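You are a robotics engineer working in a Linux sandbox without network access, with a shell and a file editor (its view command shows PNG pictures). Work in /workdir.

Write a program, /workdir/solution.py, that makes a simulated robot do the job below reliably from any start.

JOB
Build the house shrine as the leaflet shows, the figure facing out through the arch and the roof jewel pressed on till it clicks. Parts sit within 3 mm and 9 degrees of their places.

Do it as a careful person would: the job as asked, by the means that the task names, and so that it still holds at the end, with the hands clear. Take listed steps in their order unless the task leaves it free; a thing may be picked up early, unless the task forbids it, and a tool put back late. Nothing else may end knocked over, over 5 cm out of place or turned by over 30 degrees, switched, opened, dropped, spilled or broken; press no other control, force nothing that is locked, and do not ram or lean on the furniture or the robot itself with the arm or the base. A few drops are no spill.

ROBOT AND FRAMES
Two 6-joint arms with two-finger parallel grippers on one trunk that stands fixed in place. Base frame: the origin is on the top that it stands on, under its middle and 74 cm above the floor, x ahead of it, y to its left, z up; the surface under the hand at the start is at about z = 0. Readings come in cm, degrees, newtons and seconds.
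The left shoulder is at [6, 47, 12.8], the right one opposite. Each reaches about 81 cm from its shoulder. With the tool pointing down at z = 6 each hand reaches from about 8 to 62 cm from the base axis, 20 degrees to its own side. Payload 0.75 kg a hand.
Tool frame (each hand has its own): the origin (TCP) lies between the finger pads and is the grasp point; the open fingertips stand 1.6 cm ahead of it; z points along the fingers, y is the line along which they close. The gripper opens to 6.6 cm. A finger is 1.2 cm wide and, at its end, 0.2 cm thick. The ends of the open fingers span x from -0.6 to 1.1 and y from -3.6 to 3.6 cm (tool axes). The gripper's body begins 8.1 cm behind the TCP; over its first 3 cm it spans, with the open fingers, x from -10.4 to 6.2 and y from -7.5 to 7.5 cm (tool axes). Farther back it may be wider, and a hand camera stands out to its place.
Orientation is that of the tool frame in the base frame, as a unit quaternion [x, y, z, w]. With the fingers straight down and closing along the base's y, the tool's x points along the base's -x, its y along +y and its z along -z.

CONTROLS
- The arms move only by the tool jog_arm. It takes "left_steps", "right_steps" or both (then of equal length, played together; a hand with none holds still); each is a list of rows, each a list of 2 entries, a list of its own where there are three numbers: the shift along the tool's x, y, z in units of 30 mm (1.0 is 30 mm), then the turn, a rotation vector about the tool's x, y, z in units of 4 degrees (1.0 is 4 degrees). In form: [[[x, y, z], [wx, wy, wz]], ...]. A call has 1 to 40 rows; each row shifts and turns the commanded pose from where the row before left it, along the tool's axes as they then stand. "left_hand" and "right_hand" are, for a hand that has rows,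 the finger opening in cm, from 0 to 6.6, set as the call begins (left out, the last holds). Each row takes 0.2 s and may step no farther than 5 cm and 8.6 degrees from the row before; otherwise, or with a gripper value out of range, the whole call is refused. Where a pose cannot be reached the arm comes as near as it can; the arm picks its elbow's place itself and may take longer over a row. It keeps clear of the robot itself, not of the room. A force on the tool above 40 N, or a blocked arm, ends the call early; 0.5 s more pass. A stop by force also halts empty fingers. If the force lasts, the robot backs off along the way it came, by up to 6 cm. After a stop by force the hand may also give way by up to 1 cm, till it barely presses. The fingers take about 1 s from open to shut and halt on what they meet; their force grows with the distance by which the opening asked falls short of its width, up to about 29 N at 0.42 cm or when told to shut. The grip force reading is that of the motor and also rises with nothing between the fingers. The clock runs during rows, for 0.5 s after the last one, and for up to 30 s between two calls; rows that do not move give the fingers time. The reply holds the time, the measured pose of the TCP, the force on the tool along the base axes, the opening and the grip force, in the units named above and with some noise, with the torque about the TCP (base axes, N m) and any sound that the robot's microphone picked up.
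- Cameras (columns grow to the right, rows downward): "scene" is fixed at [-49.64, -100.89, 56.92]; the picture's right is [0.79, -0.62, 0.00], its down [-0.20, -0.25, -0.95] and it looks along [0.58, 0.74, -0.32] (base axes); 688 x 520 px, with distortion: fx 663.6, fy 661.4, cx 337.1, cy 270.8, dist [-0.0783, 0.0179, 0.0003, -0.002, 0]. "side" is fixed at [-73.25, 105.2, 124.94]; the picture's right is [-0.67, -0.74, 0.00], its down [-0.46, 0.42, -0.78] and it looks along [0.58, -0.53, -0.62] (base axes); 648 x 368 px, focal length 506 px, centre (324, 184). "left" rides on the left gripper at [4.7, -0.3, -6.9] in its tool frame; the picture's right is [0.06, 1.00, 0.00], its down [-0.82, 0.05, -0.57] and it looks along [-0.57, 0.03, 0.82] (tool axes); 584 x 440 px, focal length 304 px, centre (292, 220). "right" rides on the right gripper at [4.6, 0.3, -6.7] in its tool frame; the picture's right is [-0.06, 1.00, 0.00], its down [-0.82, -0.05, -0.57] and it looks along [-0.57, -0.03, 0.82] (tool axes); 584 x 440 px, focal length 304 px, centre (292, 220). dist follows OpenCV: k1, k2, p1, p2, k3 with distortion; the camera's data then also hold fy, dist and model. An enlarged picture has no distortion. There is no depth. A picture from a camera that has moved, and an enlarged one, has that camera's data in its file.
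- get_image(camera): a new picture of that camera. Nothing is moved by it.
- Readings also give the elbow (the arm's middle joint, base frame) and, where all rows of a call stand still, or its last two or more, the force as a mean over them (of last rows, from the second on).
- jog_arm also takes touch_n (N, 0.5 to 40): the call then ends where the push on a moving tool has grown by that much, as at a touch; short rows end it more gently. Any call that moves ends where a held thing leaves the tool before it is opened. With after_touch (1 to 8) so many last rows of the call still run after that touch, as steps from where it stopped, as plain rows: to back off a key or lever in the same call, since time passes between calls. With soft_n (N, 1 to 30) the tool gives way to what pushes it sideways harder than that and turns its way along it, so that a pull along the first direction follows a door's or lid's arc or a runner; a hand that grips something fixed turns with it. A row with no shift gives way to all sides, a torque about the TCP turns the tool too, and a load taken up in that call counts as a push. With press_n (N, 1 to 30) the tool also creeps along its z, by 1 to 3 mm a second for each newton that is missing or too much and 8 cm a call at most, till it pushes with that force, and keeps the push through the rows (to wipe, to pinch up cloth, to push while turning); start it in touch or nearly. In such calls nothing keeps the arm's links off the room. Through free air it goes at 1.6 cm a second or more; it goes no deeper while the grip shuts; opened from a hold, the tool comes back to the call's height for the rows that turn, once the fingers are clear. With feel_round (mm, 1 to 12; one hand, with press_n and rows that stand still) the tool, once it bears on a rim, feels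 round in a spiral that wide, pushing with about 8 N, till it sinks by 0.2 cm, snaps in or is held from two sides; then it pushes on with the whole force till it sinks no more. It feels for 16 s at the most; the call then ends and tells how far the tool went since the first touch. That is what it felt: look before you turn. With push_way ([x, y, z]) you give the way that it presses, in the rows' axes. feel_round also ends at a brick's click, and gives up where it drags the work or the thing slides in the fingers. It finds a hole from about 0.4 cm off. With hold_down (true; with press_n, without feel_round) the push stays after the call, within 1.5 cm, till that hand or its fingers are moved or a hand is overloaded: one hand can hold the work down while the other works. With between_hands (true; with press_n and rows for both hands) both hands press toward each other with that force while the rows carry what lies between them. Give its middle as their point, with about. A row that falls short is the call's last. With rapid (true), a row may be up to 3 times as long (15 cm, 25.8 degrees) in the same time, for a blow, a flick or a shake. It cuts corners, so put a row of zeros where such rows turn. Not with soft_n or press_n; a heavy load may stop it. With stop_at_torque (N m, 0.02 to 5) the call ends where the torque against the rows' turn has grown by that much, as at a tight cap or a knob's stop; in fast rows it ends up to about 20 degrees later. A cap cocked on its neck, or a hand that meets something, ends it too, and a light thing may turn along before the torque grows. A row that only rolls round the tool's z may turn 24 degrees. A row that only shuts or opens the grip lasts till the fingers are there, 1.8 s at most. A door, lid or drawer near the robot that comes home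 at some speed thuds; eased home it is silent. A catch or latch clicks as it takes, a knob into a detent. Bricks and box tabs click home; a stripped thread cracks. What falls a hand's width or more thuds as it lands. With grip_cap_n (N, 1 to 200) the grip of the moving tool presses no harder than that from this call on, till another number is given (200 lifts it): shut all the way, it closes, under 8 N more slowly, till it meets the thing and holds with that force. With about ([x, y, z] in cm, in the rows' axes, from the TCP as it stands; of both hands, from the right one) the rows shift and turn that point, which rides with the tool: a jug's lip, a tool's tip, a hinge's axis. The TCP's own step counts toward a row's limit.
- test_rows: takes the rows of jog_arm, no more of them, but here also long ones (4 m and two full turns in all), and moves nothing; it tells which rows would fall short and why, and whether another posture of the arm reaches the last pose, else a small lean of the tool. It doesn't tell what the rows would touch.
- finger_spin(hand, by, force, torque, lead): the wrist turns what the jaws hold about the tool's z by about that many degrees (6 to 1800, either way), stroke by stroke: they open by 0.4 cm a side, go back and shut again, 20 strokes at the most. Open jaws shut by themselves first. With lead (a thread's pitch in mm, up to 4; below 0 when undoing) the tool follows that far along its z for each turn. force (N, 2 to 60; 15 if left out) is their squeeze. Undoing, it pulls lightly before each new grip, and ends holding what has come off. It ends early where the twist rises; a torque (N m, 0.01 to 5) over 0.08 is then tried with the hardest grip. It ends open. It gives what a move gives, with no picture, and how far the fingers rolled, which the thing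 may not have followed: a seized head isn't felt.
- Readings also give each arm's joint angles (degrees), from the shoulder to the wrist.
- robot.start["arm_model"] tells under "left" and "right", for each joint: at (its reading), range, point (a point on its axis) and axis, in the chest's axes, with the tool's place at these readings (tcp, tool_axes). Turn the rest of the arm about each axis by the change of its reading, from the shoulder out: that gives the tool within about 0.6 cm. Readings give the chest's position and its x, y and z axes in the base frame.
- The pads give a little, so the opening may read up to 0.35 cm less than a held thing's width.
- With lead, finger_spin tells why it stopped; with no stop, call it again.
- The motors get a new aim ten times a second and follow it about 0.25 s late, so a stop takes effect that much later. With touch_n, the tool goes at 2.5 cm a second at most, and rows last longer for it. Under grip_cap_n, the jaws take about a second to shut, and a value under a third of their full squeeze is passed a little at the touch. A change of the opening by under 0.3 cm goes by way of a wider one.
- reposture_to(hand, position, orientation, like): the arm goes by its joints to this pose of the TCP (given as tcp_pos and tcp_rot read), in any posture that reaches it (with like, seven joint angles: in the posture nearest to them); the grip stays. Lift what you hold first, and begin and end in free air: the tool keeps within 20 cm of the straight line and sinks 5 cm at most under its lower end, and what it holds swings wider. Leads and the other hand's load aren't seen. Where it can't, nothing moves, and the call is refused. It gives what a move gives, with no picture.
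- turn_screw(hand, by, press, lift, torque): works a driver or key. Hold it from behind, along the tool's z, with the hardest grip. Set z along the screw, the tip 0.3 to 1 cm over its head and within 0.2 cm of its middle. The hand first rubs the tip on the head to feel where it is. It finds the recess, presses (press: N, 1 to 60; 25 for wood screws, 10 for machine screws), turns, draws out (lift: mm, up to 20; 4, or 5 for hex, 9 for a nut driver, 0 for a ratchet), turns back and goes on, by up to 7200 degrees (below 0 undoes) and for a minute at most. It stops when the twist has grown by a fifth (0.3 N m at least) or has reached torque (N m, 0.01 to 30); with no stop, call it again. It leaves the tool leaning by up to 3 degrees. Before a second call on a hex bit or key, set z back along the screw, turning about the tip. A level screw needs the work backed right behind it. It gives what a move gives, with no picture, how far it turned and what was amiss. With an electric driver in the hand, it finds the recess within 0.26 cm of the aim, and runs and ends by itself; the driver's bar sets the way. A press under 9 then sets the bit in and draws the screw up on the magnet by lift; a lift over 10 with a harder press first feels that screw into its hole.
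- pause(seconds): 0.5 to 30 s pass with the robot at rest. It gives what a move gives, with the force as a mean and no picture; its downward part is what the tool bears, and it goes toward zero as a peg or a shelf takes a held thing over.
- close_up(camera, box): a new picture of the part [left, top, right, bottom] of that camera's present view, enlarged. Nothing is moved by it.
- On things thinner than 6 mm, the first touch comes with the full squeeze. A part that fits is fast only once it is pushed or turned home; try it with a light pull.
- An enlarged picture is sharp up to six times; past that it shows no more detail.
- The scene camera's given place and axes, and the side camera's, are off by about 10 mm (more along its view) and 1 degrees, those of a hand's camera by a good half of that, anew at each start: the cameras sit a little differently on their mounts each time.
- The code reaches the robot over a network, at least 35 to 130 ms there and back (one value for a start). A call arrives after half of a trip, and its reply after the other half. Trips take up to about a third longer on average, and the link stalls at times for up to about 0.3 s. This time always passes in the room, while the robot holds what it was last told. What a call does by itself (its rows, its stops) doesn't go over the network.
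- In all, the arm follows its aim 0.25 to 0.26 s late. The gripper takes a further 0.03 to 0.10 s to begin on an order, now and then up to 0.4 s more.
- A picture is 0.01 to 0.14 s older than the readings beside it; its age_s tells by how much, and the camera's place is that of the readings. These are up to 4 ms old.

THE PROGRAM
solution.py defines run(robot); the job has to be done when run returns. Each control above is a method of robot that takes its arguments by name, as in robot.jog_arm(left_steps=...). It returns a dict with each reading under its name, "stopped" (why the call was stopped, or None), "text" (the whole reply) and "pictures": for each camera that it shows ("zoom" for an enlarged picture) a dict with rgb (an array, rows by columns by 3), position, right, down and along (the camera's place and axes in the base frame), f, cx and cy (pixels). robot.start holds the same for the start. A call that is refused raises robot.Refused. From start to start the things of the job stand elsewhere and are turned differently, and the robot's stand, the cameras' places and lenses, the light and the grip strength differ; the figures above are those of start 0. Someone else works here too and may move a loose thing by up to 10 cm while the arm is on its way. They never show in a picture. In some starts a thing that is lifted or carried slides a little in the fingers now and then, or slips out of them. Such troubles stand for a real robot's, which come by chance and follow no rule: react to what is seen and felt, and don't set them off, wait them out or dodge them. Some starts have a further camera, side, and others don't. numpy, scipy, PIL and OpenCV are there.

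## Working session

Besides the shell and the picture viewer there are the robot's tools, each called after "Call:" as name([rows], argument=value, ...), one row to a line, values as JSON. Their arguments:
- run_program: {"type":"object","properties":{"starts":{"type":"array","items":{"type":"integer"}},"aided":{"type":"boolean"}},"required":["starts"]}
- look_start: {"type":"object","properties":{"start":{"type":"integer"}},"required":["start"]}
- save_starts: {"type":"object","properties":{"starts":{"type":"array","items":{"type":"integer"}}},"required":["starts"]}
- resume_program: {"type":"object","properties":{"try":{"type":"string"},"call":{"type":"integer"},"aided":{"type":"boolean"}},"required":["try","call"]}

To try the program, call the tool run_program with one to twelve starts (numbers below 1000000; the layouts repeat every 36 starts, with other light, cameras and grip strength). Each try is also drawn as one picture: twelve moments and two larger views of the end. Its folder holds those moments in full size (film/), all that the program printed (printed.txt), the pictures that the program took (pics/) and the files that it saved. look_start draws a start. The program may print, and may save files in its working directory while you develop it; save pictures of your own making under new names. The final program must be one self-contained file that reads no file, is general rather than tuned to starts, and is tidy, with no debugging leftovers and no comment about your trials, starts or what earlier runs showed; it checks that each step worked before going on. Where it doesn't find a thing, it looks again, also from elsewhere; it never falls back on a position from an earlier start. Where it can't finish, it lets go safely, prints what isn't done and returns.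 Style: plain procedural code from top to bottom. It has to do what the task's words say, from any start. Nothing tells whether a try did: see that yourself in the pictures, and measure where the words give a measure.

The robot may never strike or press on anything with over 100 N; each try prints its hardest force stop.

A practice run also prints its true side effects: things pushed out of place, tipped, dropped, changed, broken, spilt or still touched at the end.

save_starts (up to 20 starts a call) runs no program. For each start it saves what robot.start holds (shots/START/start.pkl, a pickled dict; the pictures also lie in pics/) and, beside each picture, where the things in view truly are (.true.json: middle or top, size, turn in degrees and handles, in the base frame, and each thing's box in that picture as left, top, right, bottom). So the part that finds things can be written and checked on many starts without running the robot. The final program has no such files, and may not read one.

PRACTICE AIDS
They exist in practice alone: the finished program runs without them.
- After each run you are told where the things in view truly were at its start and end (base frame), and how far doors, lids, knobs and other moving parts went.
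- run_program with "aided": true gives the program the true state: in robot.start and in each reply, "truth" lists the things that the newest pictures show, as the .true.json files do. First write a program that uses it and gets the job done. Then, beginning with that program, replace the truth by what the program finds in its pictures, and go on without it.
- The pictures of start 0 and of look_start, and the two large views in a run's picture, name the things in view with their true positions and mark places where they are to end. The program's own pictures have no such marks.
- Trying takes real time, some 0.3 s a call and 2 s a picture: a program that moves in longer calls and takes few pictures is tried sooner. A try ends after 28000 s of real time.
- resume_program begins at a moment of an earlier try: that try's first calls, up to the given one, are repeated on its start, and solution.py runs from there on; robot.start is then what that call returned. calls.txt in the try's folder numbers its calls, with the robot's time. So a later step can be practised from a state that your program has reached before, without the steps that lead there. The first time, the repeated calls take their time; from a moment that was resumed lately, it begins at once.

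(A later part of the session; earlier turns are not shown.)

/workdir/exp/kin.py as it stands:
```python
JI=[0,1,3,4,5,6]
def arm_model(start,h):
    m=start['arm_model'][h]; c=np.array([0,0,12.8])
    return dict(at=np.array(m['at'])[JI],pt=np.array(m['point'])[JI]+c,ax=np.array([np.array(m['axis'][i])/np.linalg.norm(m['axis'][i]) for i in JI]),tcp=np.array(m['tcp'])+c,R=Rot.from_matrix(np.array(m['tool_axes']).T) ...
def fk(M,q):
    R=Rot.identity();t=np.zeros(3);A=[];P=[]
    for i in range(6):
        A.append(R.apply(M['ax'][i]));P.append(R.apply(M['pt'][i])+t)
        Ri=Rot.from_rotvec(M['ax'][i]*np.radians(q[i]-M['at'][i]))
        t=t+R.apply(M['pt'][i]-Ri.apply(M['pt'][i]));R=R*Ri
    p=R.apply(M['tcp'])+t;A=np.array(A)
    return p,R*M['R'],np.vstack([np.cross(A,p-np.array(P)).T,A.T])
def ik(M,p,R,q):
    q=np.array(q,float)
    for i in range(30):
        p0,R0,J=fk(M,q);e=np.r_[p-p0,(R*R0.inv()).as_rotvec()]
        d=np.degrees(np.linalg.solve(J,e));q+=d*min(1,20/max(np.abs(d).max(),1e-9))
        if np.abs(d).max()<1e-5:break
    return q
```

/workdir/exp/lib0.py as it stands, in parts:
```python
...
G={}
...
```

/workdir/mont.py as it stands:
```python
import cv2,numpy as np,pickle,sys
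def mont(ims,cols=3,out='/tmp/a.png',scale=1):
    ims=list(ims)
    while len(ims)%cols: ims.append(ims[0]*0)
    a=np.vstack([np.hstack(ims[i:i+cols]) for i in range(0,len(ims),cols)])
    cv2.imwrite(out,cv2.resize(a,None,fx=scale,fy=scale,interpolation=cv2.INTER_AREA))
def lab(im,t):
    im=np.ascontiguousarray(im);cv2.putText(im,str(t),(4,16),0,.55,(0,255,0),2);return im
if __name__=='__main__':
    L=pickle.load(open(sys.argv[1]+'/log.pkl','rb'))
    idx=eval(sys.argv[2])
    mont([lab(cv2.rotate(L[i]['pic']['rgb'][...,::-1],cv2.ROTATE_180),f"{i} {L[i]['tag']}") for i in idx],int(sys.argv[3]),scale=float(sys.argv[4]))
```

View /tmp/a.png

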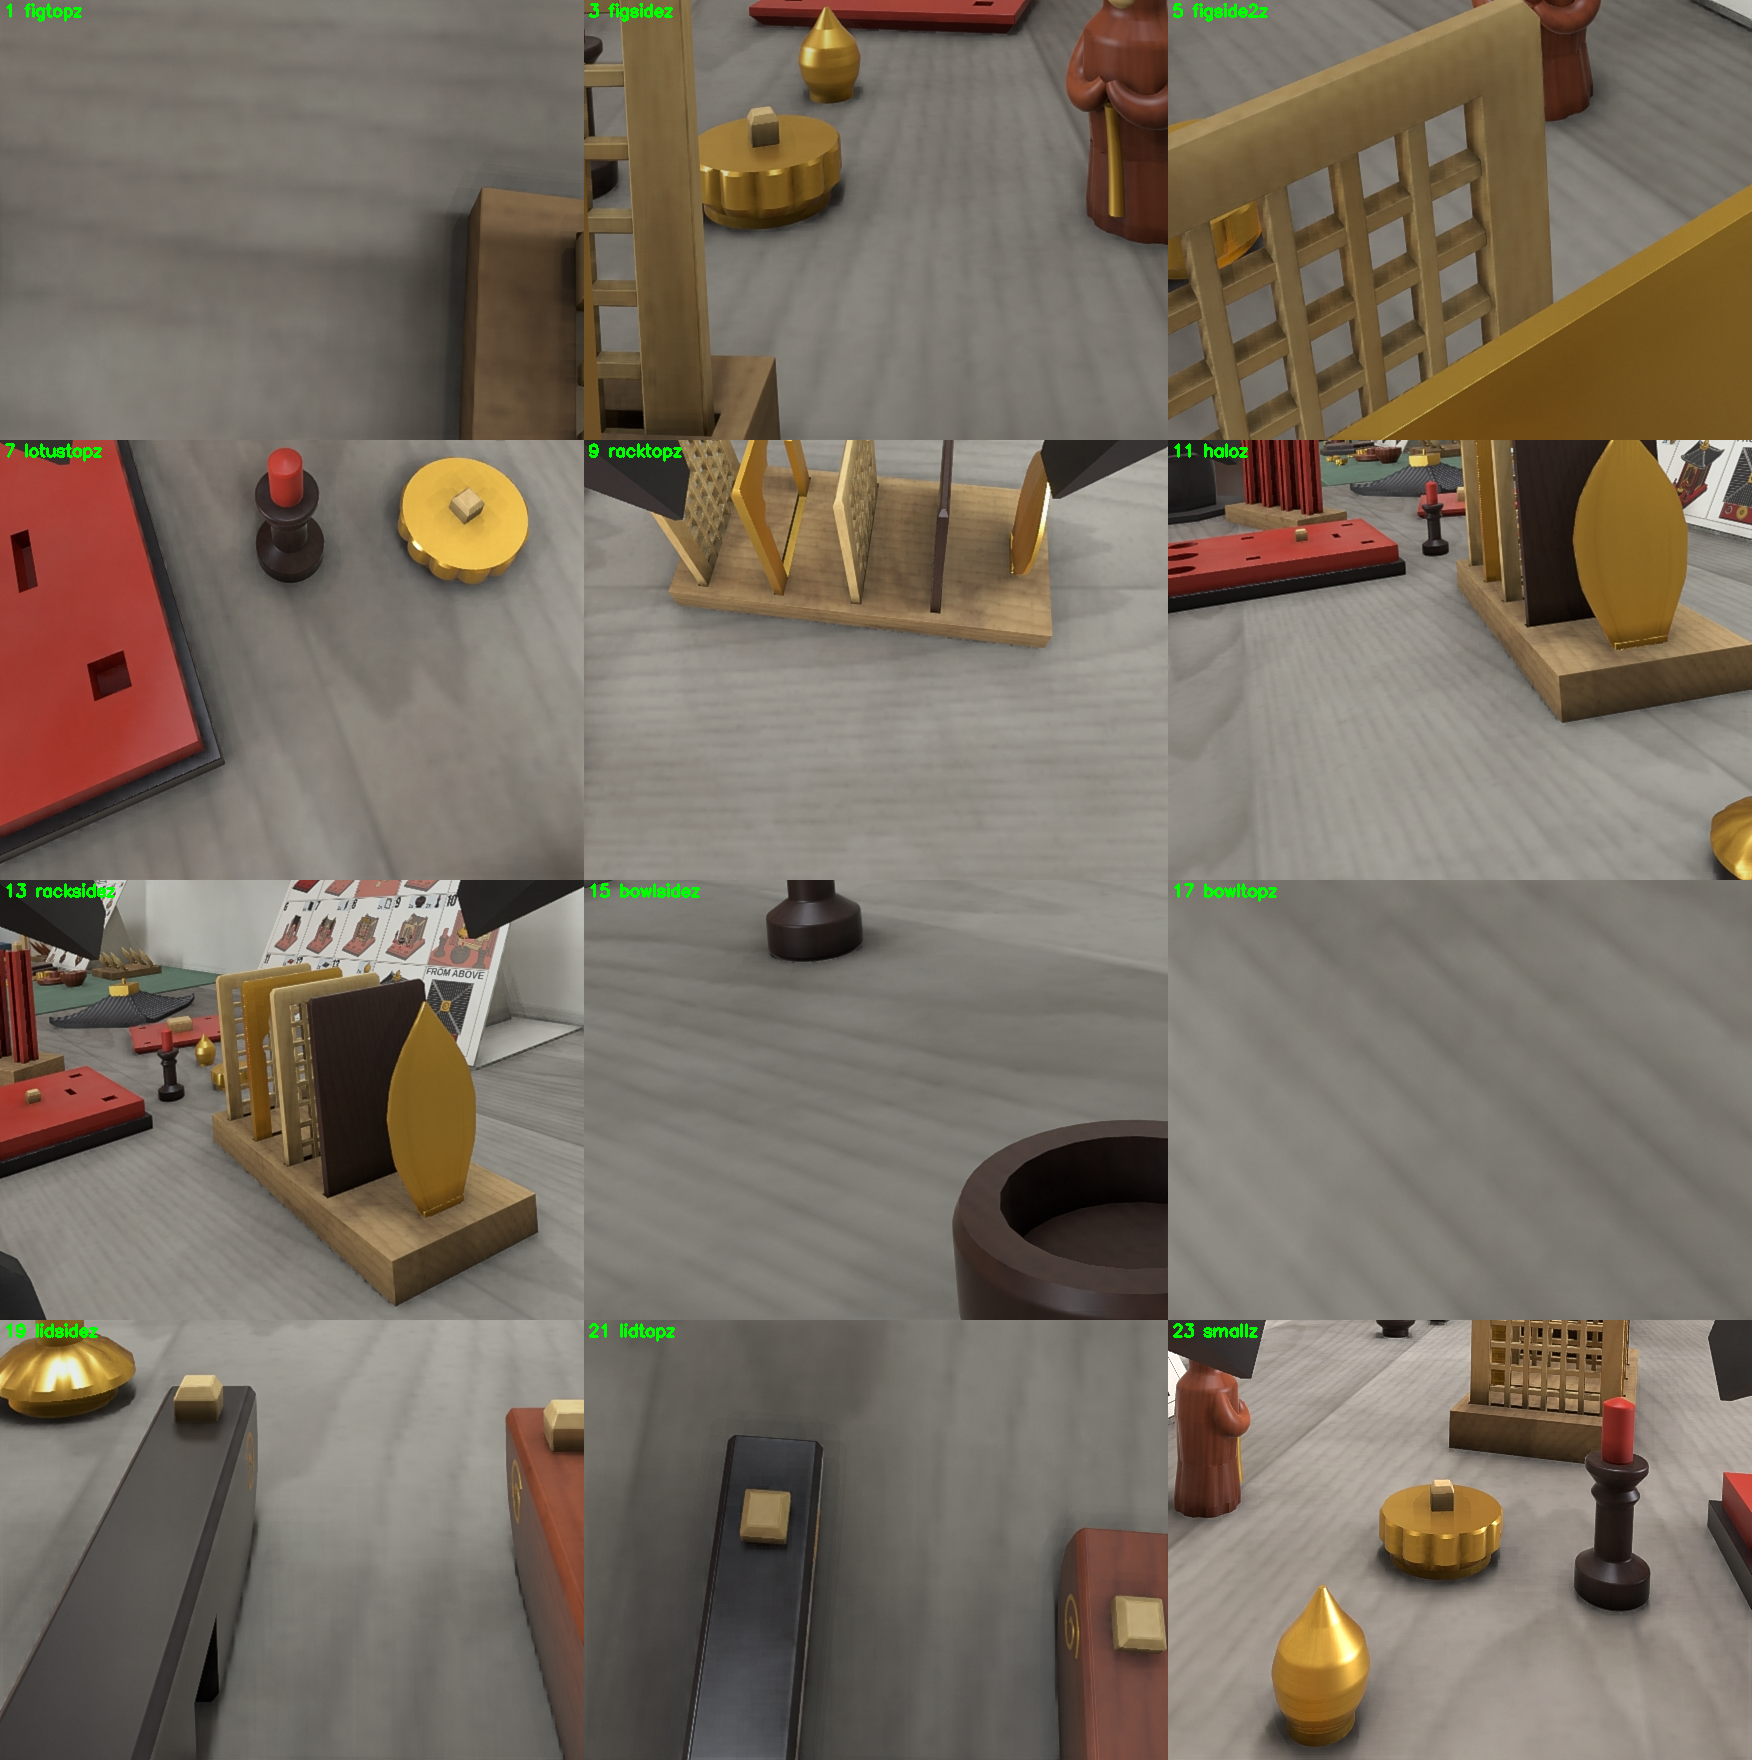

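```bash
cd /workdir; python3 mont.py runs/008_start0 "[i for i in range(len(L)) if L[i]['tag'][-1]=='z'][12:]" 3 1
```

```text
(no output)
```

View /tmp/a.png

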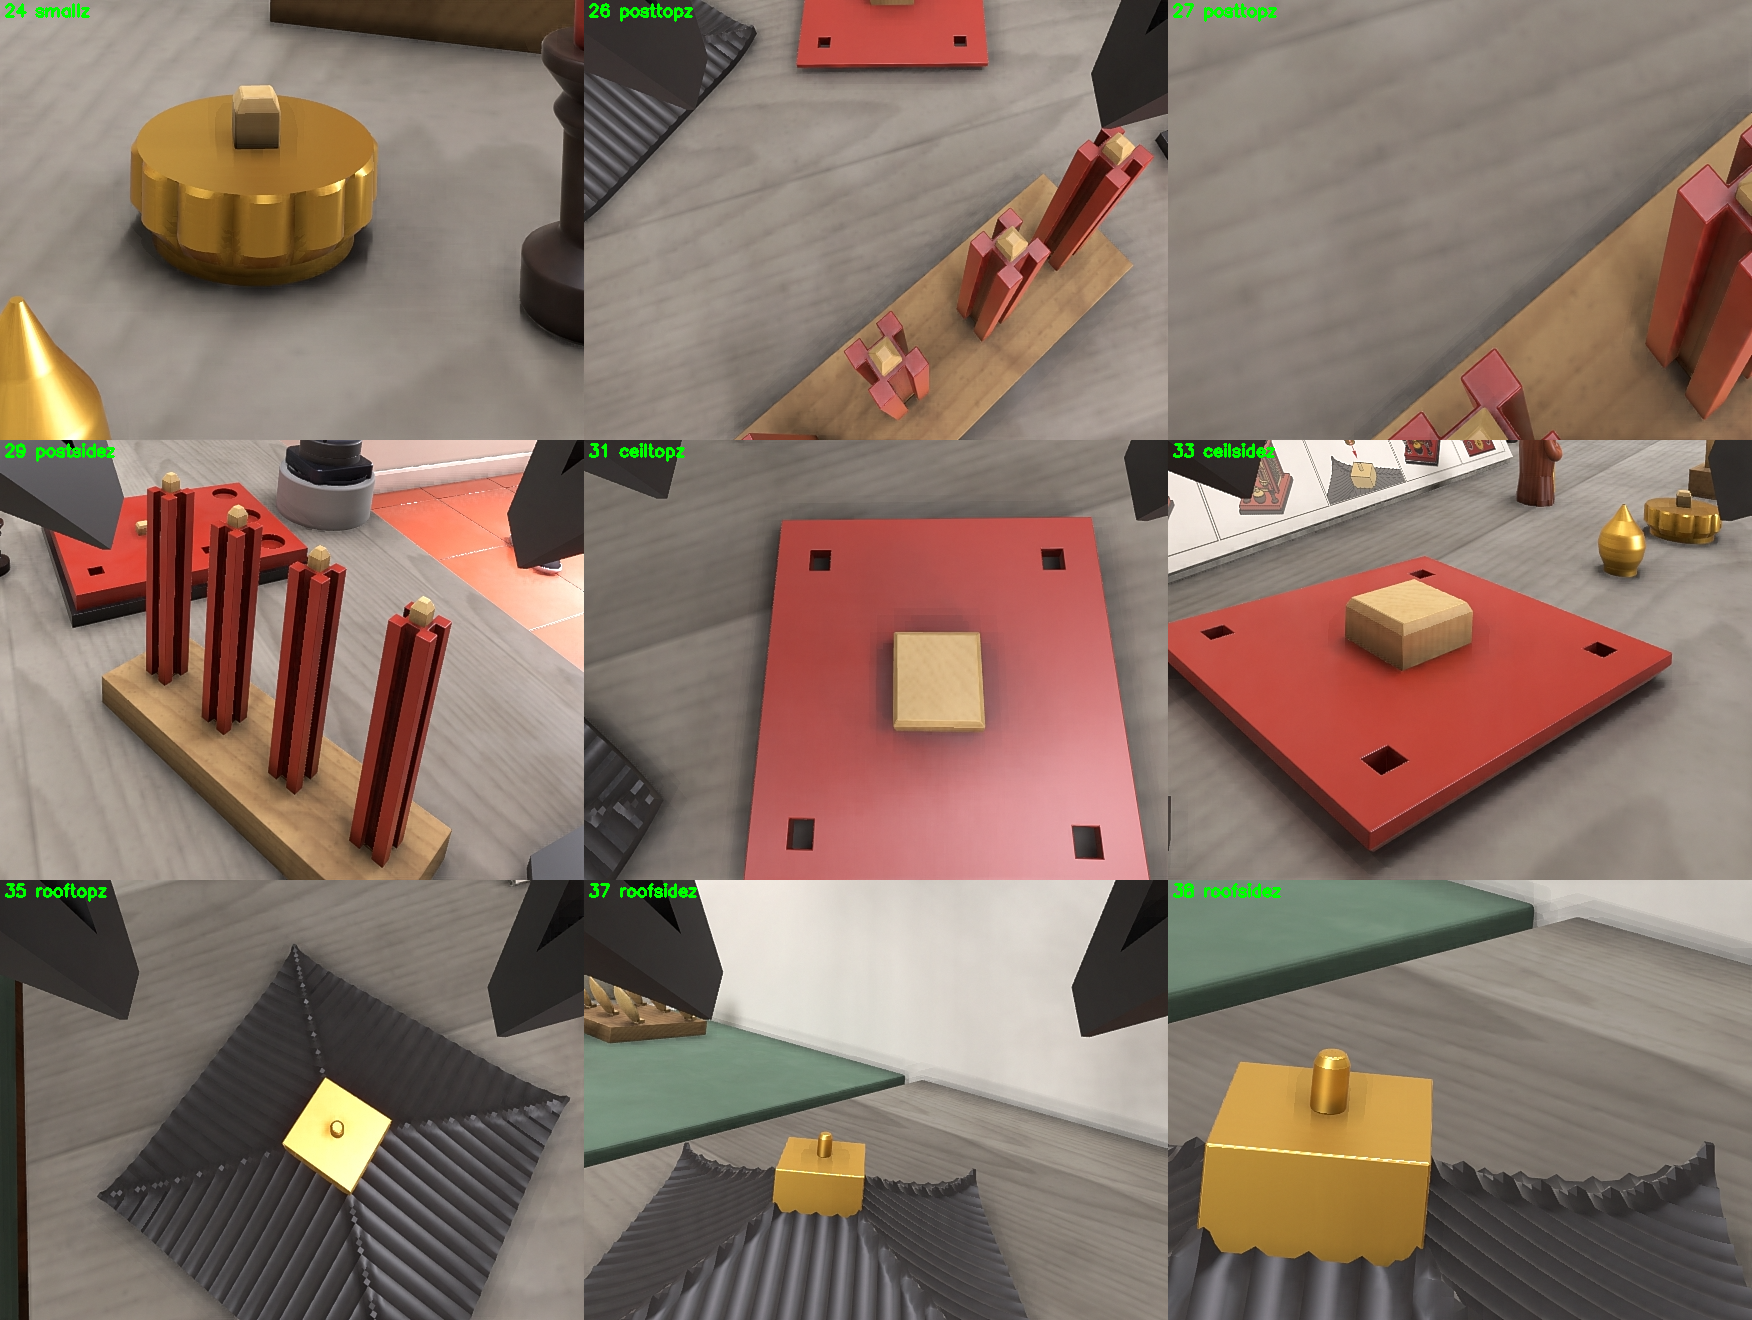

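```bash
cd /workdir
mkdir -p src; cat > src/a_geom.py <<'E'
import numpy as np
import cv2
from scipy.spatial import ConvexHull
from scipy.spatial.transform import Rotation


# ---------------------------------------------------------------- poses (4x4, cm)

def pose(p=(0, 0, 0), R=None):
    T = np.eye(4)
    T[:3, 3] = p
    if R is not None:
        T[:3, :3] = R
    return T


def rot(axis, degrees):
    return Rotation.from_euler(axis, degrees, degrees=True).as_matrix()


def from_vec(v):
    return cv2.Rodrigues(np.asarray(v, float))[0]


def to_vec(R):
    return Rotation.from_matrix(R).as_rotvec()


def flat(x, y, z=0.0, yaw=0.0):
    return pose((x, y, z), rot('z', yaw))


def inv(T):
    return pose(-T[:3, :3].T @ T[:3, 3], T[:3, :3].T)


def apply(T, points):
    return np.asarray(points, float) @ T[:3, :3].T + T[:3, 3]


def nudge(T, step):
    """The pose shifted by step[:3] and turned about its origin by step[3:] (outer axes)."""
    return pose(T[:3, 3] + step[:3], from_vec(step[3:]) @ T[:3, :3])


def between(A, B):
    """The step that nudges A onto B."""
    return np.r_[B[:3, 3] - A[:3, 3], to_vec(B[:3, :3] @ A[:3, :3].T)]


def yaw_of(T):
    return np.degrees(np.arctan2(T[1, 0] - T[0, 1], T[0, 0] + T[1, 1]))


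def lean_of(T):
    return np.degrees(np.arccos(np.clip(T[2, 2], -1, 1)))


def wrap(degrees, period=360.0):
    return (degrees + period / 2) % period - period / 2


def unit(v):
    v = np.asarray(v, float)
    return v / (np.linalg.norm(v, axis=-1, keepdims=True) + 1e-12)


def norm(v):
    return float(np.linalg.norm(v))


# ---------------------------------------------------------------- convex solids

def solid(points, stuff, creases=True):
    """A convex piece of one material: its planes, and its edges with the faces beside them."""
    points = np.asarray(points, float)
    hull = ConvexHull(points)
    planes, face = np.unique(np.round(hull.equations, 5) + 0.0, axis=0, return_inverse=True)
    face = face.ravel()
    edges = []
    for i, triangle in enumerate(hull.simplices):
        for k, j in enumerate(hull.neighbors[i]):
            if i < j and planes[face[i], :3] @ planes[face[j], :3] < 0.9999:
                edges.append((triangle[(k + 1) % 3], triangle[(k + 2) % 3], face[i], face[j]))
    edges = np.array(edges)
    bend = np.sum(planes[edges[:, 2], :3] * planes[edges[:, 3], :3], axis=1)
    return dict(points=points, planes=planes, edges=edges, stuff=stuff, sharp=(bend < 0.6) & creases)


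def stack(levels, stuff, x=0.0, y=0.0, creases=True):
    """A rectangular piece from its (half width, half depth, height) levels."""
    return solid([(x + i * a, y + j * b, z) for a, b, z in levels for i in (-1, 1) for j in (-1, 1)], stuff, creases)


def box(a, b, z0, z1, stuff, x=0.0, y=0.0, creases=True):
    return stack([(a, b, z0), (a, b, z1)], stuff, x, y, creases)


def turned(profile, stuff, x=0.0, y=0.0, squash=1.0, creases=False):
    """A round piece from its (radius, height) profile."""
    angles = np.arange(24) * np.pi / 12
    return solid([(x + r * np.cos(a), y + squash * r * np.sin(a), z) for r, z in profile for a in angles], stuff, creases)


def sheet(outline, half, stuff):
    """A plate in the x-z plane from the right half of its outline."""
    return solid([(i * x, j * half, z) for x, z in outline for i in (-1, 1) for j in (-1, 1)], stuff)
E
cat > src/c_vision.py <<'E'


# ---------------------------------------------------------------- fitting models to pictures

COLOURS = dict(table=(125, 122, 116), red=(175, 55, 45), pit=(95, 25, 22), gold=(200, 150, 45), tan=(175, 145, 95),
               brown=(52, 40, 38), robe=(120, 52, 32), slate=(58, 58, 62), black=(32, 30, 30))
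STUFFS = list(COLOURS)
OPPONENT = np.array([[0.25, 0.25, 0.25], [1.0, -1.0, 0.0], [0.4, 0.4, -0.8]], np.float32)
SHADES = np.array([COLOURS[s] for s in STUFFS]) @ OPPONENT.T


def project(view, points):
    c = (np.asarray(points, float) - view['T'][:3, 3]) @ view['T'][:3, :3]
    return c[..., :2] / np.maximum(c[..., 2:], 0.3) * view['f'] + view['c']


def rays(view, pixels):
    d = (np.asarray(pixels, float) - view['c']) / view['f']
    return np.concatenate([d, np.ones(d.shape[:-1] + (1,))], -1) @ view['T'][:3, :3].T


def on_level(view, pixels, z):
    d = rays(view, pixels)
    return view['T'][:3, 3] + d * (z - view['T'][2, 3]) / np.minimum(d[..., 2:], -1e-3)


def cast(view, pixels, scene):
    """What each pixel shows of the scene, a list of (model, pose): depth, entry, material, normal."""
    d = rays(view, pixels)
    depth, owner = np.full(len(d), 1e3), np.full(len(d), -1)
    stuff, normal = np.zeros(len(d), int), np.zeros((len(d), 3))
    for n, (model, T) in enumerate(scene):
        eye = apply(inv(T), view['T'][:3, 3])
        for piece in model:
            uv = project(view, apply(T, piece['points']))
            near = np.flatnonzero(np.all((pixels >= uv.min(0)) & (pixels <= uv.max(0)), axis=1))
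            if not len(near):
                continue
            N = piece['planes'][:, :3]
            rate = d[near] @ T[:3, :3] @ N.T
            t = -(N @ eye + piece['planes'][:, 3]) / np.where(np.abs(rate) < 1e-9, 1e-9, rate)
            entry = np.where(rate < 0, t, -1e9)
            first = entry.max(1)
            hit = (first < np.where(rate >= 0, t, 1e9).min(1)) & (first > 0) & (first < depth[near])
            i = near[hit]
            depth[i], owner[i], stuff[i] = first[hit], n, STUFFS.index(piece['stuff'])
            normal[i] = N[entry.argmax(1)[hit]] @ T[:3, :3].T
    return depth, owner, stuff, normal


def outline(view, model, T, others=(), spacing=5.0):
    """Points along the model's visible edges, with their picture normals and the colour step expected there."""
    eye = apply(inv(T), view['T'][:3, 3])
    ends, source = [], []
    for n, piece in enumerate(model):
        front = piece['planes'][:, :3] @ eye + piece['planes'][:, 3] > 0
        e = piece['edges']
        e = e[(front[e[:, 2]] != front[e[:, 3]]) | (front[e[:, 2]] & piece['sharp'])]
        ends.append(piece['points'][e[:, :2]])
        source.append(np.c_[np.full(len(e), n), e[:, :2]])
    ends, source = np.concatenate(ends), np.concatenate(source)
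    uv = project(view, apply(T, ends))
    length = np.linalg.norm(uv[:, 1] - uv[:, 0], axis=1)
    count = np.diff(np.r_[0, np.round(np.cumsum(np.minimum(length, 1500) / spacing))]).astype(int)
    edge = np.repeat(np.arange(len(ends)), count)
    t = (np.arange(len(edge)) - np.repeat(np.cumsum(count) - count, count) + 0.5) / count[edge]
    points = ends[edge, 0] + t[:, None] * (ends[edge, 1] - ends[edge, 0])
    across = unit(uv[edge, 1] - uv[edge, 0])[:, ::-1] * (1, -1)
    world = apply(T, points)
    at = project(view, world)
    far = (world - view['T'][:3, 3]) @ view['T'][:3, 2]
    keep = np.flatnonzero(np.all((at > 4) & (at < np.array(view['img'].shape[1::-1]) - 5), axis=1) & (far > 1))
    points, across, at, far, edge, t = (a[keep] for a in (points, across, at, far, edge, t))
    scene = [(model, T)] + list(others)
    depth, owner, stuff, normal = (a.reshape((4, len(at)) + a.shape[1:]) for a in cast(
        view, np.concatenate([at + k * across for k in (-0.4, 0.4, -3, 3)]), scene))
    hidden = (depth[:2] < far - 0.25).any(0) | ((owner > 0) & (depth < far - 0.25)).any(0)
    own = ((owner[:2] == 0) & (np.abs(depth[:2] - far) < 0.6)).any(0)
    differs = (stuff[0] != stuff[1]) | (np.sum(normal[0] * normal[1], axis=1) < 0.7)
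    keep = ~hidden & own & differs
    step = SHADES[stuff[1]] - SHADES[stuff[0]]
    return dict(points=points[keep], across=across[keep], step=step[keep], source=source[edge][keep], t=t[keep])


def layer(view, blur):
    """The picture in opponent colours, smoothed."""
    if blur not in view['layers']:
        view['layers'][blur] = cv2.GaussianBlur(view['img'].astype(np.float32) @ OPPONENT.T, (0, 0), blur)
    return view['layers'][blur]


def sample(image, pixels):
    pixels = (pixels - 0.5).astype(np.float32)
    return cv2.remap(image, pixels[..., 0], pixels[..., 1], cv2.INTER_LINEAR, borderMode=cv2.BORDER_REPLICATE)


def edge_strength(view, marks, at, reach):
    """How much each place along each normal looks like the expected edge, from 0 to 1."""
    stride = max(0.5, reach / 16)
    offsets = np.arange(-reach - stride, reach + 1.5 * stride, stride)
    line = at[:, None] + offsets[None, :, None] * marks['across'][:, None]
    image = layer(view, 0.8 if stride < 1 else 1.5)
    side = marks['across'][:, None, ::-1] * (1.5, -1.5)
    profile = (sample(image, line) + sample(image, line + side) + sample(image, line - side)) / 3
    slope = (profile[:, 2:] - profile[:, :-2]) / (2 * stride) / (profile[:, :, 0].mean(1) + 25)[:, None, None]
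    known = np.linalg.norm(marks['step'], axis=1) > 1
    size = np.linalg.norm(slope, axis=2)
    agree = np.einsum('nsk,nk->ns', slope, unit(marks['step'])) / (size + 1e-6)
    raw = size * np.where(known[:, None], np.clip(0.25 + 1.25 * agree, 0.1, 1), 0.7)
    return offsets[1:-1], raw


def match(view, marks, T, reach):
    """For each mark, the offset of the likeliest edge within reach, and a weight."""
    at = project(view, apply(T, marks['points']))
    offsets, raw = edge_strength(view, marks, at, reach)
    peak = np.zeros(raw.shape, bool)
    peak[:, 1:-1] = (raw[:, 1:-1] >= raw[:, :-2]) & (raw[:, 1:-1] > raw[:, 2:])
    score = peak * raw / (raw + 0.05) * np.exp(-0.5 * (offsets / (0.8 * reach)) ** 2)
    i, k = np.arange(len(at)), np.clip(score.argmax(1), 1, len(offsets) - 2)
    a, b, c = raw[i, k - 1], raw[i, k], raw[i, k + 1]
    offset = offsets[k] + np.clip(0.5 * (a - c) / np.minimum(a - 2 * b + c, -1e-9), -1, 1) * (offsets[1] - offsets[0])
    weight = peak[i, k] * np.clip((b - 0.008) / 0.03, 0, 1)
    return at + offset[:, None] * marks['across'], weight


def pixel_rates(view, points, across, centre):
    """How far points move along their picture normals for a shift of their body and a turn about centre."""
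    R = view['T'][:3, :3]
    c = (points - view['T'][:3, 3]) @ R
    g = np.c_[across, -np.sum(across * c[:, :2], axis=1) / c[:, 2]] * (view['f'] / c[:, 2:]) @ R.T
    return np.c_[g, np.cross(points - centre, g)]


def spread(shift, turn, axes=None):
    """The information matrix of a pose known to so many cm and degrees along and about the axes."""
    A = np.kron(np.eye(2), np.eye(3) if axes is None else axes)
    sigma = np.r_[np.broadcast_to(shift, 3), np.radians(np.broadcast_to(turn, 3))]
    return A @ np.diag(sigma ** -2.0) @ A.T


def fit(views, model, guess, prior, others=(), reaches=(10, 6, 4, 2.5, 2.5), start=None):
    """Refine a model's pose on the edges of the views. Gives the pose, the share of edges found, and the information."""
    T, H, share = (guess if start is None else start), prior, 0.0
    for reach in reaches:
        found = []
        for view in views:
            marks = outline(view, model, T, list(others) + view['hand'])
            if len(marks['t']) > 5:
                found.append((view, marks) + match(view, marks, T, reach))
        if not found:
            return T, 0.0, prior
        for _ in range(4):
            H, g, good, total = prior.copy(), prior @ between(T, guess), 0.0, 0
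            for view, marks, target, weight in found:
                points = apply(T, marks['points'])
                miss = np.sum((target - project(view, points)) * marks['across'], axis=1)
                J = pixel_rates(view, points, marks['across'], T[:3, 3])
                w = weight / (1 + (miss / (0.25 * reach)) ** 2) ** 2 / (1.0 + 0.02 * len(miss))
                H += J.T @ (J * w[:, None])
                g += J.T @ (w * miss)
                good += np.sum(weight * (np.abs(miss) < 1.5))
                total += len(miss)
            T, share = nudge(T, np.linalg.solve(H, g)), good / total
    return T, share, H
E
cat > dev.py <<'E'
import pickle,glob,os,json
def load(names):
    for n in names: exec(compile(open(f'/workdir/src/{n}.py').read(),n,'exec'),globals())
load(['a_geom','c_vision'])
from mont import mont,lab
np.set_printoptions(precision=2,suppress=True,linewidth=170)
def mkview(p,hand=()):
    R=np.c_[p['right'],p['down'],p['along']];U,_,V=np.linalg.svd(R)
    return dict(T=pose(p['position'],U@V),f=p['f'],c=np.array([p['cx'],p['cy']]),img=p['rgb'],layers={},hand=list(hand))
def draw(view,model,T,others=(),im=None,col=(0,255,0),k=1,spacing=4):
    if im is None: im=cv2.resize(view['img'][...,::-1],None,fx=k,fy=k,interpolation=cv2.INTER_CUBIC)
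    m=outline(view,model,T,list(others)+view['hand'],spacing)
    for u in project(view,apply(T,m['points']))*k-.5:
        if 0<=u[0]<im.shape[1]-1 and 0<=u[1]<im.shape[0]-1: im[int(round(u[1])),int(round(u[0]))]=col
    return im
def fit_dims(build,P,free,views,poses,reaches=(8,5,3,2.5,2),prior=None,others=None,sig=.5):
    "joint fit of dimensions and one pose per view"
    P=dict(P);P0=dict(P);poses=list(poses);G=list(poses);prior=spread(2,8) if prior is None else prior
    nf=len(free)
    for reach in reaches:
        M=build(P);dM=[build({**P,k:P[k]+1e-3}) for k in free]
        n=nf+6*len(views);H=np.zeros((n,n));g=np.zeros(n);info=[]
        for i,k in enumerate(free): H[i,i]+=1/sig**2; g[i]+=(P0[k]-P[k])/sig**2
        for v,view in enumerate(views):
            T=poses[v];m=outline(view,M,T,view['hand']+(others(v,T) if others else []),4);tg,w=match(view,m,T,reach)
            pts=apply(T,m['points']);miss=np.sum((tg-project(view,pts))*m['across'],1)
            Jp=pixel_rates(view,pts,m['across'],T[:3,3])
            J=np.zeros((len(miss),n));J[:,nf+6*v:nf+6*v+6]=Jp
            for i,Mi in enumerate(dM):
                p=np.array([Mi[s[0]]['points'][s[1]]*(1-t)+Mi[s[0]]['points'][s[2]]*t for s,t in zip(m['source'],m['t'])])
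                J[:,i]=np.sum(((p-m['points'])/1e-3)@T[:3,:3].T*Jp[:,:3],1)
            ww=w/(1+(miss/(.4*reach))**2)**2/4
            H+=J.T@(J*ww[:,None]);g+=J.T@(ww*miss)
            s=slice(nf+6*v,nf+6*v+6);H[s,s]+=prior;g[s]+=prior@between(T,G[v])
            info.append(round(float(np.mean(w*(abs(miss)<1.5))),2))
        x=np.linalg.solve(H,g)
        for i,k in enumerate(free): P[k]+=x[i]
        poses=[nudge(T,x[nf+6*v:nf+6*v+6]) for v,T in enumerate(poses)]
    sd=np.sqrt(np.diag(np.linalg.inv(H)))
    print({k:f'{P[k]:.3f}({sd[i]:.3f})' for i,k in enumerate(free)},info)
    return P,poses
def pnp(view,obj,pix):
    K=np.array([[view['f'],0,view['c'][0]],[0,view['f'],view['c'][1]],[0,0,1]])
    ok,r,t=cv2.solvePnP(np.array(obj,float),np.array(pix,float),K,None,flags=cv2.SOLVEPNP_SQPNP)
    return view['T']@pose(t.ravel(),from_vec(r.ravel()))
def search2d(view,model,T,radius=40,others=()):
    m=outline(view,model,T,list(others)+view['hand']);at=project(view,apply(T,m['points']))
    off,raw=edge_strength(view,m,at,radius*1.45);raw=raw/(raw+.05)
    g=np.arange(-radius,radius+1,2.);S=np.stack(np.meshgrid(g,g),-1).reshape(-1,2)
    k=np.clip(np.round((S@m['across'].T-off[0])/(off[1]-off[0])).astype(int),0,len(off)-1)
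    s=S[raw[np.arange(len(at)),k].mean(1).argmax()]
    c=apply(T,m['points']).mean(0);r=from_vec(np.cross(unit(c-view['T'][:3,3]),unit(rays(view,project(view,c)+s))))
    e=view['T'][:3,3];return pose(e-r@e,r)@T
E
python3 - <<'E'
from dev import *
L=pickle.load(open('runs/007_start0/log.pkl','rb'))
v=mkview(L[0]['pic'])
T=pnp(v,[(7.2,-9.5,2.4),(-7.2,-9.5,2.4),(-7.2,9.5,2.4),(7.2,9.5,2.4)],[(244,120),(393,103),(405,296),(266,308)])
print(T)
v2=dict(v,T=inv(T)@v['T'])
print(on_level(v2,[(268,144),(320,138),(372,133),(279,200),(371,190),(289,289),(378,280),(330,239),(332,267)],2.4))
def build(P):
    h=P['h']
    M=[box(7.5,9.8,0,P['hp'],'black'),box(P['a'],P['b'],P['hp'],h,'red')]
    M+=[box(P['hole'],P['hole'],h-.01,h+.003,'pit',i*P['s'],P['yc']+j*P['s']) for i in(-1,1) for j in(-1,1)]
    M+=[turned([(P[r],h-.01),(P[r],h+.003)],'pit',x,P['yf']) for r,x in(('rc',-P['xc']),('rb',0),('rc',P['xc']))]
    M+=[box(P['sl'],P['sw'],h-.01,h+.003,'pit',0,P['ys'])]
    M+=[stack([(P['pg'],P['pg'],h),(P['pg'],P['pg'],P['pz']),(P['pt'],P['pt'],3.3)],'tan',0,P['yp'])]
    return M
P=dict(h=2.4,hp=1.,a=7.2,b=9.5,hole=.55,s=4.6,yc=3,rc=1.25,rb=1.35,xc=5,yf=-6.8,sl=1.1,sw=.25,ys=5.8,pg=.5,pz=3.,pt=.35,yp=3)
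V=[mkview(l['pic']) for l in L[:4]]
Ts=[]
for v in V:
    T=search2d(v,build(P),flat(17.3,3.4,0,-88));T,s,_=fit([v],build(P),T,spread(2,6),reaches=(20,15,10,10,6));Ts.append(T)
P,Ts=fit_dims(build,P,list(P),V,Ts,(10,8,8,6,5,4,3,3,2))
for T in Ts: print(between(flat(17.3,3.4,0,-88),T)*[1,1,1,57.3,57.3,57.3])
mont([draw(v,build(P),T)[:330,100:520] for v,T in zip(V,Ts)],2,scale=1.5)
E
```

```text
[[ 0.05  1.    0.01 18.37]
 [-1.    0.05 -0.    2.75]
 [-0.   -0.01  1.   -2.21]
 [ 0.    0.    0.    1.  ]]
[[ 5.1  -7.01  2.4 ]
 [ 0.01 -7.04  2.4 ]
 [-5.   -6.98  2.4 ]
 [ 4.61 -1.47  2.4 ]
 [-4.5  -1.54  2.4 ]
 [ 4.56  7.72  2.4 ]
 [-4.55  7.61  2.4 ]
 [-0.08  2.93  2.4 ]
 [-0.03  5.82  2.4 ]]
{'h': '2.196(0.098)', 'hp': '0.911(0.103)', 'a': '7.060(0.016)', 'b': '9.360(0.025)', 'hole': '0.528(0.013)', 's': '4.477(0.017)', 'yc': '2.985(0.026)', 'rc': '1.249(0.015)', 'rb': '1.356(0.020)', 'xc': '4.974(0.024)', 'yf': '-6.869(0.028)', 'sl': '1.017(0.055)', 'sw': '0.275(0.024)', 'ys': '5.665(0.032)', 'pg': '0.410(0.057)', 'pz': '3.000(0.500)', 'pt': '0.401(0.035)', 'yp': '2.653(0.055)'} [0.93, 0.95, 0.48, 0.95]
[ 1.1  -0.69 -1.3  -1.02  0.16  1.14]
[ 1.4  -0.7  -1.16 -1.24  0.27  0.96]
[ 0.24  0.25  0.56 -0.73  5.31  1.03]
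[ 0.04  0.42 -1.09 -1.7   0.34  0.52]
```

View /tmp/a.png

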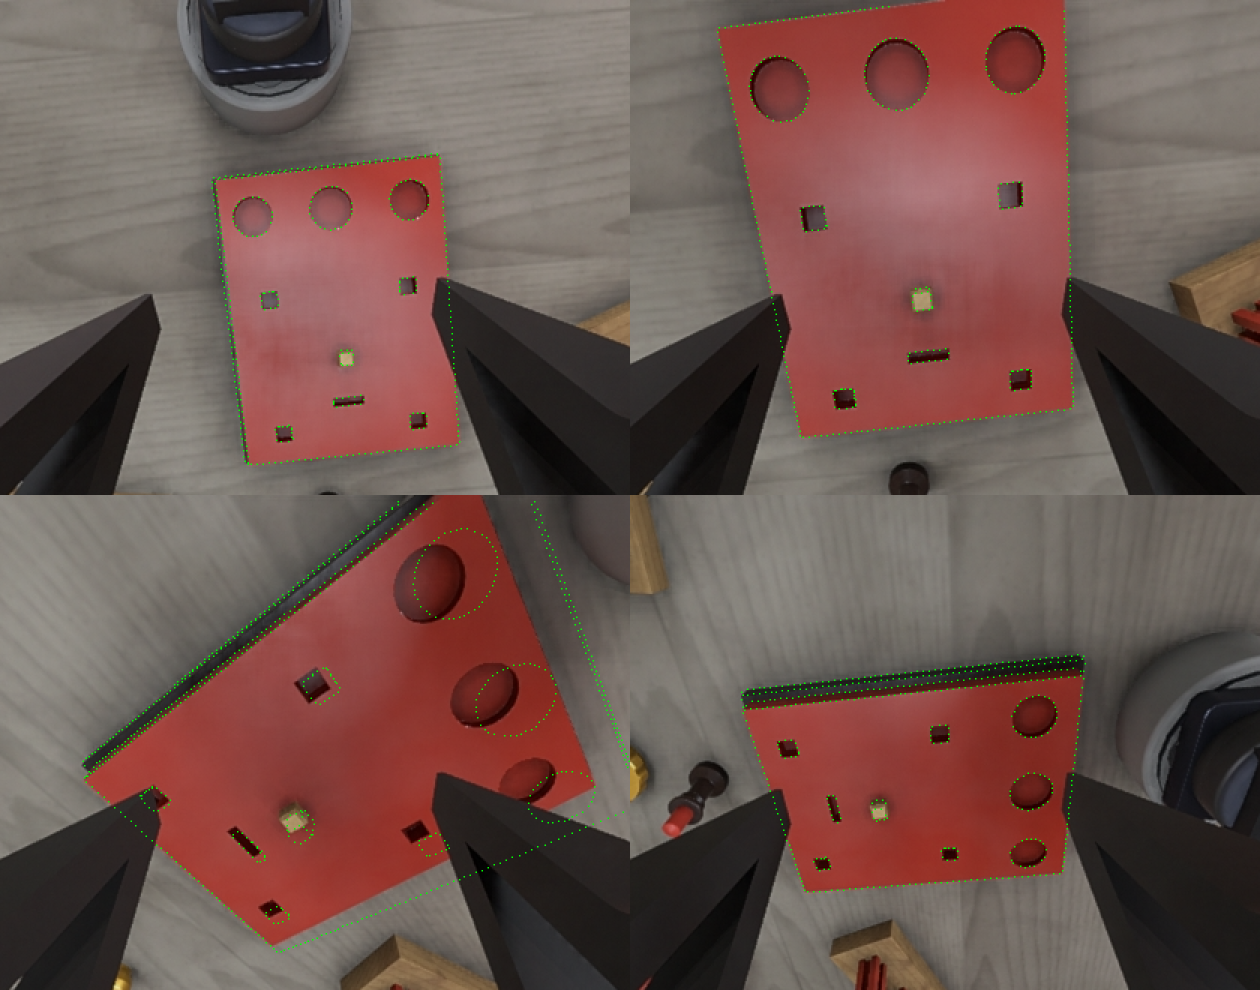

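```bash
cd /workdir; python3 - <<'E'
from dev import *
exec(open('exp/kin.py').read().replace('Rot.','Rotation.'))
np.set_printoptions(precision=3)
for s in (0,7,20):
  S=pickle.load(open(f'shots/{s}/start.pkl','rb'))
  for h in('left','right'):
    M=arm_model(S,h);q=np.zeros(6)
    p,R,J=fk(M,q)
    Rr=Rotation.identity();t=np.zeros(3);P=[]
    for i in range(6):
        P.append(Rr.apply(M['pt'][i])+t);Ri=Rotation.from_rotvec(M['ax'][i]*np.radians(-M['at'][i]));t=t+Rr.apply(M['pt'][i]-Ri.apply(M['pt'][i]));Rr=Rr*Ri
    if s==0: print(h,p,R.as_matrix().round(3).tolist(),J[3:].T.round(3).tolist(),np.array(P).round(2).tolist())
    m=inv(pose(M['tcp'],M['R'].as_matrix()))@mkview(S['pictures'][h])['T'];print(s,h,m[:3].round(3).tolist())
E
```

```text
left [11.957 47.006 92.779] [[1.0, 0.001, -0.001], [-0.001, 1.0, 0.0], [0.001, -0.0, 1.0]] [[0.0, 0.0, -1.0], [0.0, 1.0, 0.0], [0.0, 1.0, -0.0], [-0.0, -0.0, -1.0], [0.0, 1.0, -0.0], [-0.0, -0.0, -1.0]] [[6.0, 47.0, 8.0], [6.0, 47.0, 12.8], [11.95, 47.0, 42.8], [11.96, 47.0, 62.81], [11.96, 47.01, 72.81], [11.96, 47.0, 83.28]]
0 left [[0.061, -0.817, -0.574, 4.704], [0.998, 0.05, 0.035, -0.163], [0.0, -0.575, 0.818, -6.869]]
right [ 11.948 -47.003  92.772] [[1.0, -0.001, -0.001], [0.001, 1.0, 0.0], [0.001, -0.0, 1.0]] [[0.0, 0.0, 1.0], [0.0, 1.0, 0.0], [0.0, 1.0, 0.0], [0.0, -0.0, 1.0], [0.0, 1.0, -0.0], [0.0, 0.0, 1.0]] [[6.0, -47.0, 8.0], [6.0, -47.0, 12.8], [11.96, -47.0, 42.8], [11.96, -46.99, 62.8], [11.96, -47.0, 72.8], [11.96, -47.0, 83.27]]
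0 right [[-0.059, -0.817, -0.574, 4.677], [0.998, -0.048, -0.034, 0.395], [0.001, -0.575, 0.818, -6.701]]
7 left [[0.061, -0.817, -0.574, 4.709], [0.998, 0.05, 0.036, -0.157], [-0.001, -0.575, 0.818, -6.852]]
7 right [[-0.058, -0.817, -0.573, 4.733], [0.998, -0.048, -0.033, 0.391], [-0.001, -0.574, 0.819, -6.833]]
20 left [[0.059, -0.816, -0.575, 4.769], [0.998, 0.048, 0.036, -0.358], [-0.002, -0.576, 0.818, -6.866]]
20 right [[-0.06, -0.816, -0.575, 4.703], [0.998, -0.05, -0.033, 0.185], [-0.002, -0.576, 0.818, -6.84]]
```

```bash
cd /workdir; cat > src/b_kin.py <<'E'


# ---------------------------------------------------------------- arm kinematics (degrees)

SIDE = dict(left=1.0, right=-1.0)
SHOULDER = {h: np.array([6.0, 47.0 * s, 12.8]) for h, s in SIDE.items()}
UPPER, CRANK, FORE, HAND = 30.0, 5.955, 30.0, 19.98
JOINTS = [0, 1, 3, 4, 5, 6]
LOWEST = np.array([-170, -95, 26, -170, 12, -171.0])
HIGHEST = np.array([170, 66, 165, 170, 122, 171.0])


def turn_y(a):
    c, s = np.cos(a), np.sin(a)
    return np.array([[c, 0, s], [0, 1, 0], [-s, 0, c]])


def turn_z(a):
    c, s = np.cos(a), np.sin(a)
    return np.array([[c, -s, 0], [s, c, 0], [0, 0, 1]])


def chain(h, q):
    """The tool's pose, and each joint's axis and a point on it."""
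    a, sign = np.radians(q), -SIDE[h]
    R0 = turn_z(sign * a[0])
    R1 = R0 @ turn_y(a[1])
    R2 = R1 @ turn_y(a[2])
    R3 = R2 @ turn_z(sign * a[3])
    R4 = R3 @ turn_y(a[4])
    elbow = SHOULDER[h] + R1 @ (CRANK, 0, UPPER)
    wrist = elbow + R2[:, 2] * FORE
    axes = np.array([sign * R0[:, 2], R0[:, 1], R0[:, 1], sign * R2[:, 2], R3[:, 1], sign * R4[:, 2]])
    points = np.array([SHOULDER[h], SHOULDER[h], elbow, wrist, wrist, wrist])
    return pose(wrist + R4[:, 2] * HAND, R4 @ turn_z(sign * a[5])), axes, points


def forward(h, q):
    return chain(h, q)[0]


def jacobian(h, q):
    """The tool's shift (cm) and turn (radians) for one degree of each joint."""
    T, axes, points = chain(h, q)
    return np.radians(np.vstack([np.cross(axes, T[:3, 3] - points).T, axes.T]))


def inverse(h, T):
    """Joint angles for a tool pose; the elbow comes out straight where the pose is too far."""
    w, sign = T[:3, 3] - HAND * T[:3, 2] - SHOULDER[h], -SIDE[h]
    upper = np.hypot(UPPER, CRANK)
    bend = np.arccos(np.clip((w @ w - upper ** 2 - FORE ** 2) / (2 * upper * FORE), -1, 1))
    lift = np.arctan2(np.hypot(w[0], w[1]), w[2]) - np.arctan2(FORE * np.sin(bend), upper + FORE * np.cos(bend))
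    waist, crank = np.arctan2(w[1], w[0]), np.arctan2(CRANK, UPPER)
    R = (turn_z(waist) @ turn_y(lift + bend)).T @ T[:3, :3]
    return np.degrees([sign * waist, lift - crank, bend + crank, sign * np.arctan2(R[1, 2], R[0, 2]),
                       np.arccos(np.clip(R[2, 2], -1, 1)), sign * np.arctan2(R[2, 1], -R[2, 0])])


def slack(q):
    """Degrees to the nearest end of the joint ranges that the program uses."""
    return float(np.min(np.minimum(q - LOWEST, HIGHEST - q)))


def aim(yaw, tilt=0.0):
    """Fingers down, the camera facing yaw; tilt swings the fingertips that way."""
    return turn_z(np.radians(yaw)) @ turn_y(np.radians(180.0 - tilt))
E
cat > exp/e1.py <<'E'
import pickle
def run(robot):
    r=robot.start; cmd={h:pose(r[h+'_tcp_pos'],Rotation.from_quat(r[h+'_tcp_rot']).as_matrix()) for h in SIDE}
    Q={h:inverse(h,cmd[h]) for h in SIDE}; log=[]; L=[]; st={}
    def goq(tg,hold=0,**kw):
        n=1
        for h,q in tg.items(): n=max(n,int(np.abs(q-Q[h]).max()/3)+1)
        rows={}
        for h,q in tg.items():
            rows[h]=[]
            for i in range(1,n+1):
                T=forward(h,Q[h]+(q-Q[h])*i/n);d=inv(cmd[h])@T;cmd[h]=T
                rows[h].append([(d[:3,3]/3).tolist(),(np.degrees(to_vec(d[:3,:3]))/4).tolist()])
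            rows[h]+=[[[0,0,0],[0,0,0]]]*hold;Q[h]=q.copy()
        for k in range(0,n+hold,40):
            st['r']=r=robot.jog_arm(**{h+'_steps':rows[h][k:k+40] for h in tg},**kw)
            if r['stopped']: print('STOP',r['stopped'])
        return {k:v for k,v in r.items() if k not in('pictures','text','truth')}
    def snap(h,tag,box=None):
        r=robot.get_image(camera=h) if box is None else robot.close_up(camera=h,box=box)
        log.append(dict(tag=tag,h=h,pic=r['pictures'][h if box is None else 'zoom'],r={k:v for k,v in st['r'].items() if k not in('pictures','text','truth')},q=Q[h].copy()))
    home={h:inverse(h,pose((25,25*SIDE[h],26),aim(-40*SIDE[h]))) for h in SIDE}
    goq(home,2)
    for d in [.3]*8+[-.3]*16+[.3]*10+[0]*3:
        r=goq({h:Q[h]+d for h in SIDE},0 if d else 15);L.append(({h:Q[h].copy() for h in SIDE},r))
    B=[t for t in robot.start['truth'] if t['name']=='shrine base'][0]
    rng=np.random.default_rng(1)
    for h in SIDE:
        k=0
        while k<16:
            yaw=rng.uniform(-180,180);tilt=rng.uniform(-25,35);R=aim(yaw,tilt)@rot('x',rng.uniform(-15,15))
            d=R@rot('y',-rng.uniform(14,22))@[0,0,1]
            T=pose(np.array(B['centre'])-d*rng.uniform(26,38)-R@[4.7,0,-6.8],R);q=inverse(h,T)
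            if slack(q)<0 or T[2,3]<20 or T[0,3]<14 or abs(q[3])>70: continue
            if min(forward(h,Q[h]+(q-Q[h])*t)[2,3] for t in np.linspace(0,1,9))<19: continue
            k+=1;goq({h:q},3);snap(h,'cal')
        goq({h:home[h]})
        goq({h:inverse(h,pose((36,30*SIDE[h],30),aim(0,55)))},3)
        for g in (6.6,4,2,.5,0):
            goq({h:Q[h]},7,**{h+'_hand':g});snap(h,f'gap{g}')
            if g in(6.6,2): snap(h,f'gap{g}z',[160,110,424,309])
        goq({h:home[h]},**{h+'_hand':6.6})
    pickle.dump(log,open('log.pkl','wb'));pickle.dump((L,B),open('L.pkl','wb'))
E
cat src/a_geom.py src/b_kin.py exp/e1.py > solution.py; python3 - <<'E'
from dev import *
load(['b_kin'])
S=pickle.load(open('shots/7/start.pkl','rb'))
for h in SIDE:
    q=np.array(S['arm_model'][h]['at'])[JOINTS];T=forward(h,q);print(T[:3,3],S[h+'_tcp_pos'],inverse(h,T)-q)
    q=np.array([20,10,70,30,50,-100.]);print(inverse(h,forward(h,q)))
E
```

```text
Traceback (most recent call last):
  File "<stdin>", line 4, in <module>
NameError: name 'SIDE' is not defined
```

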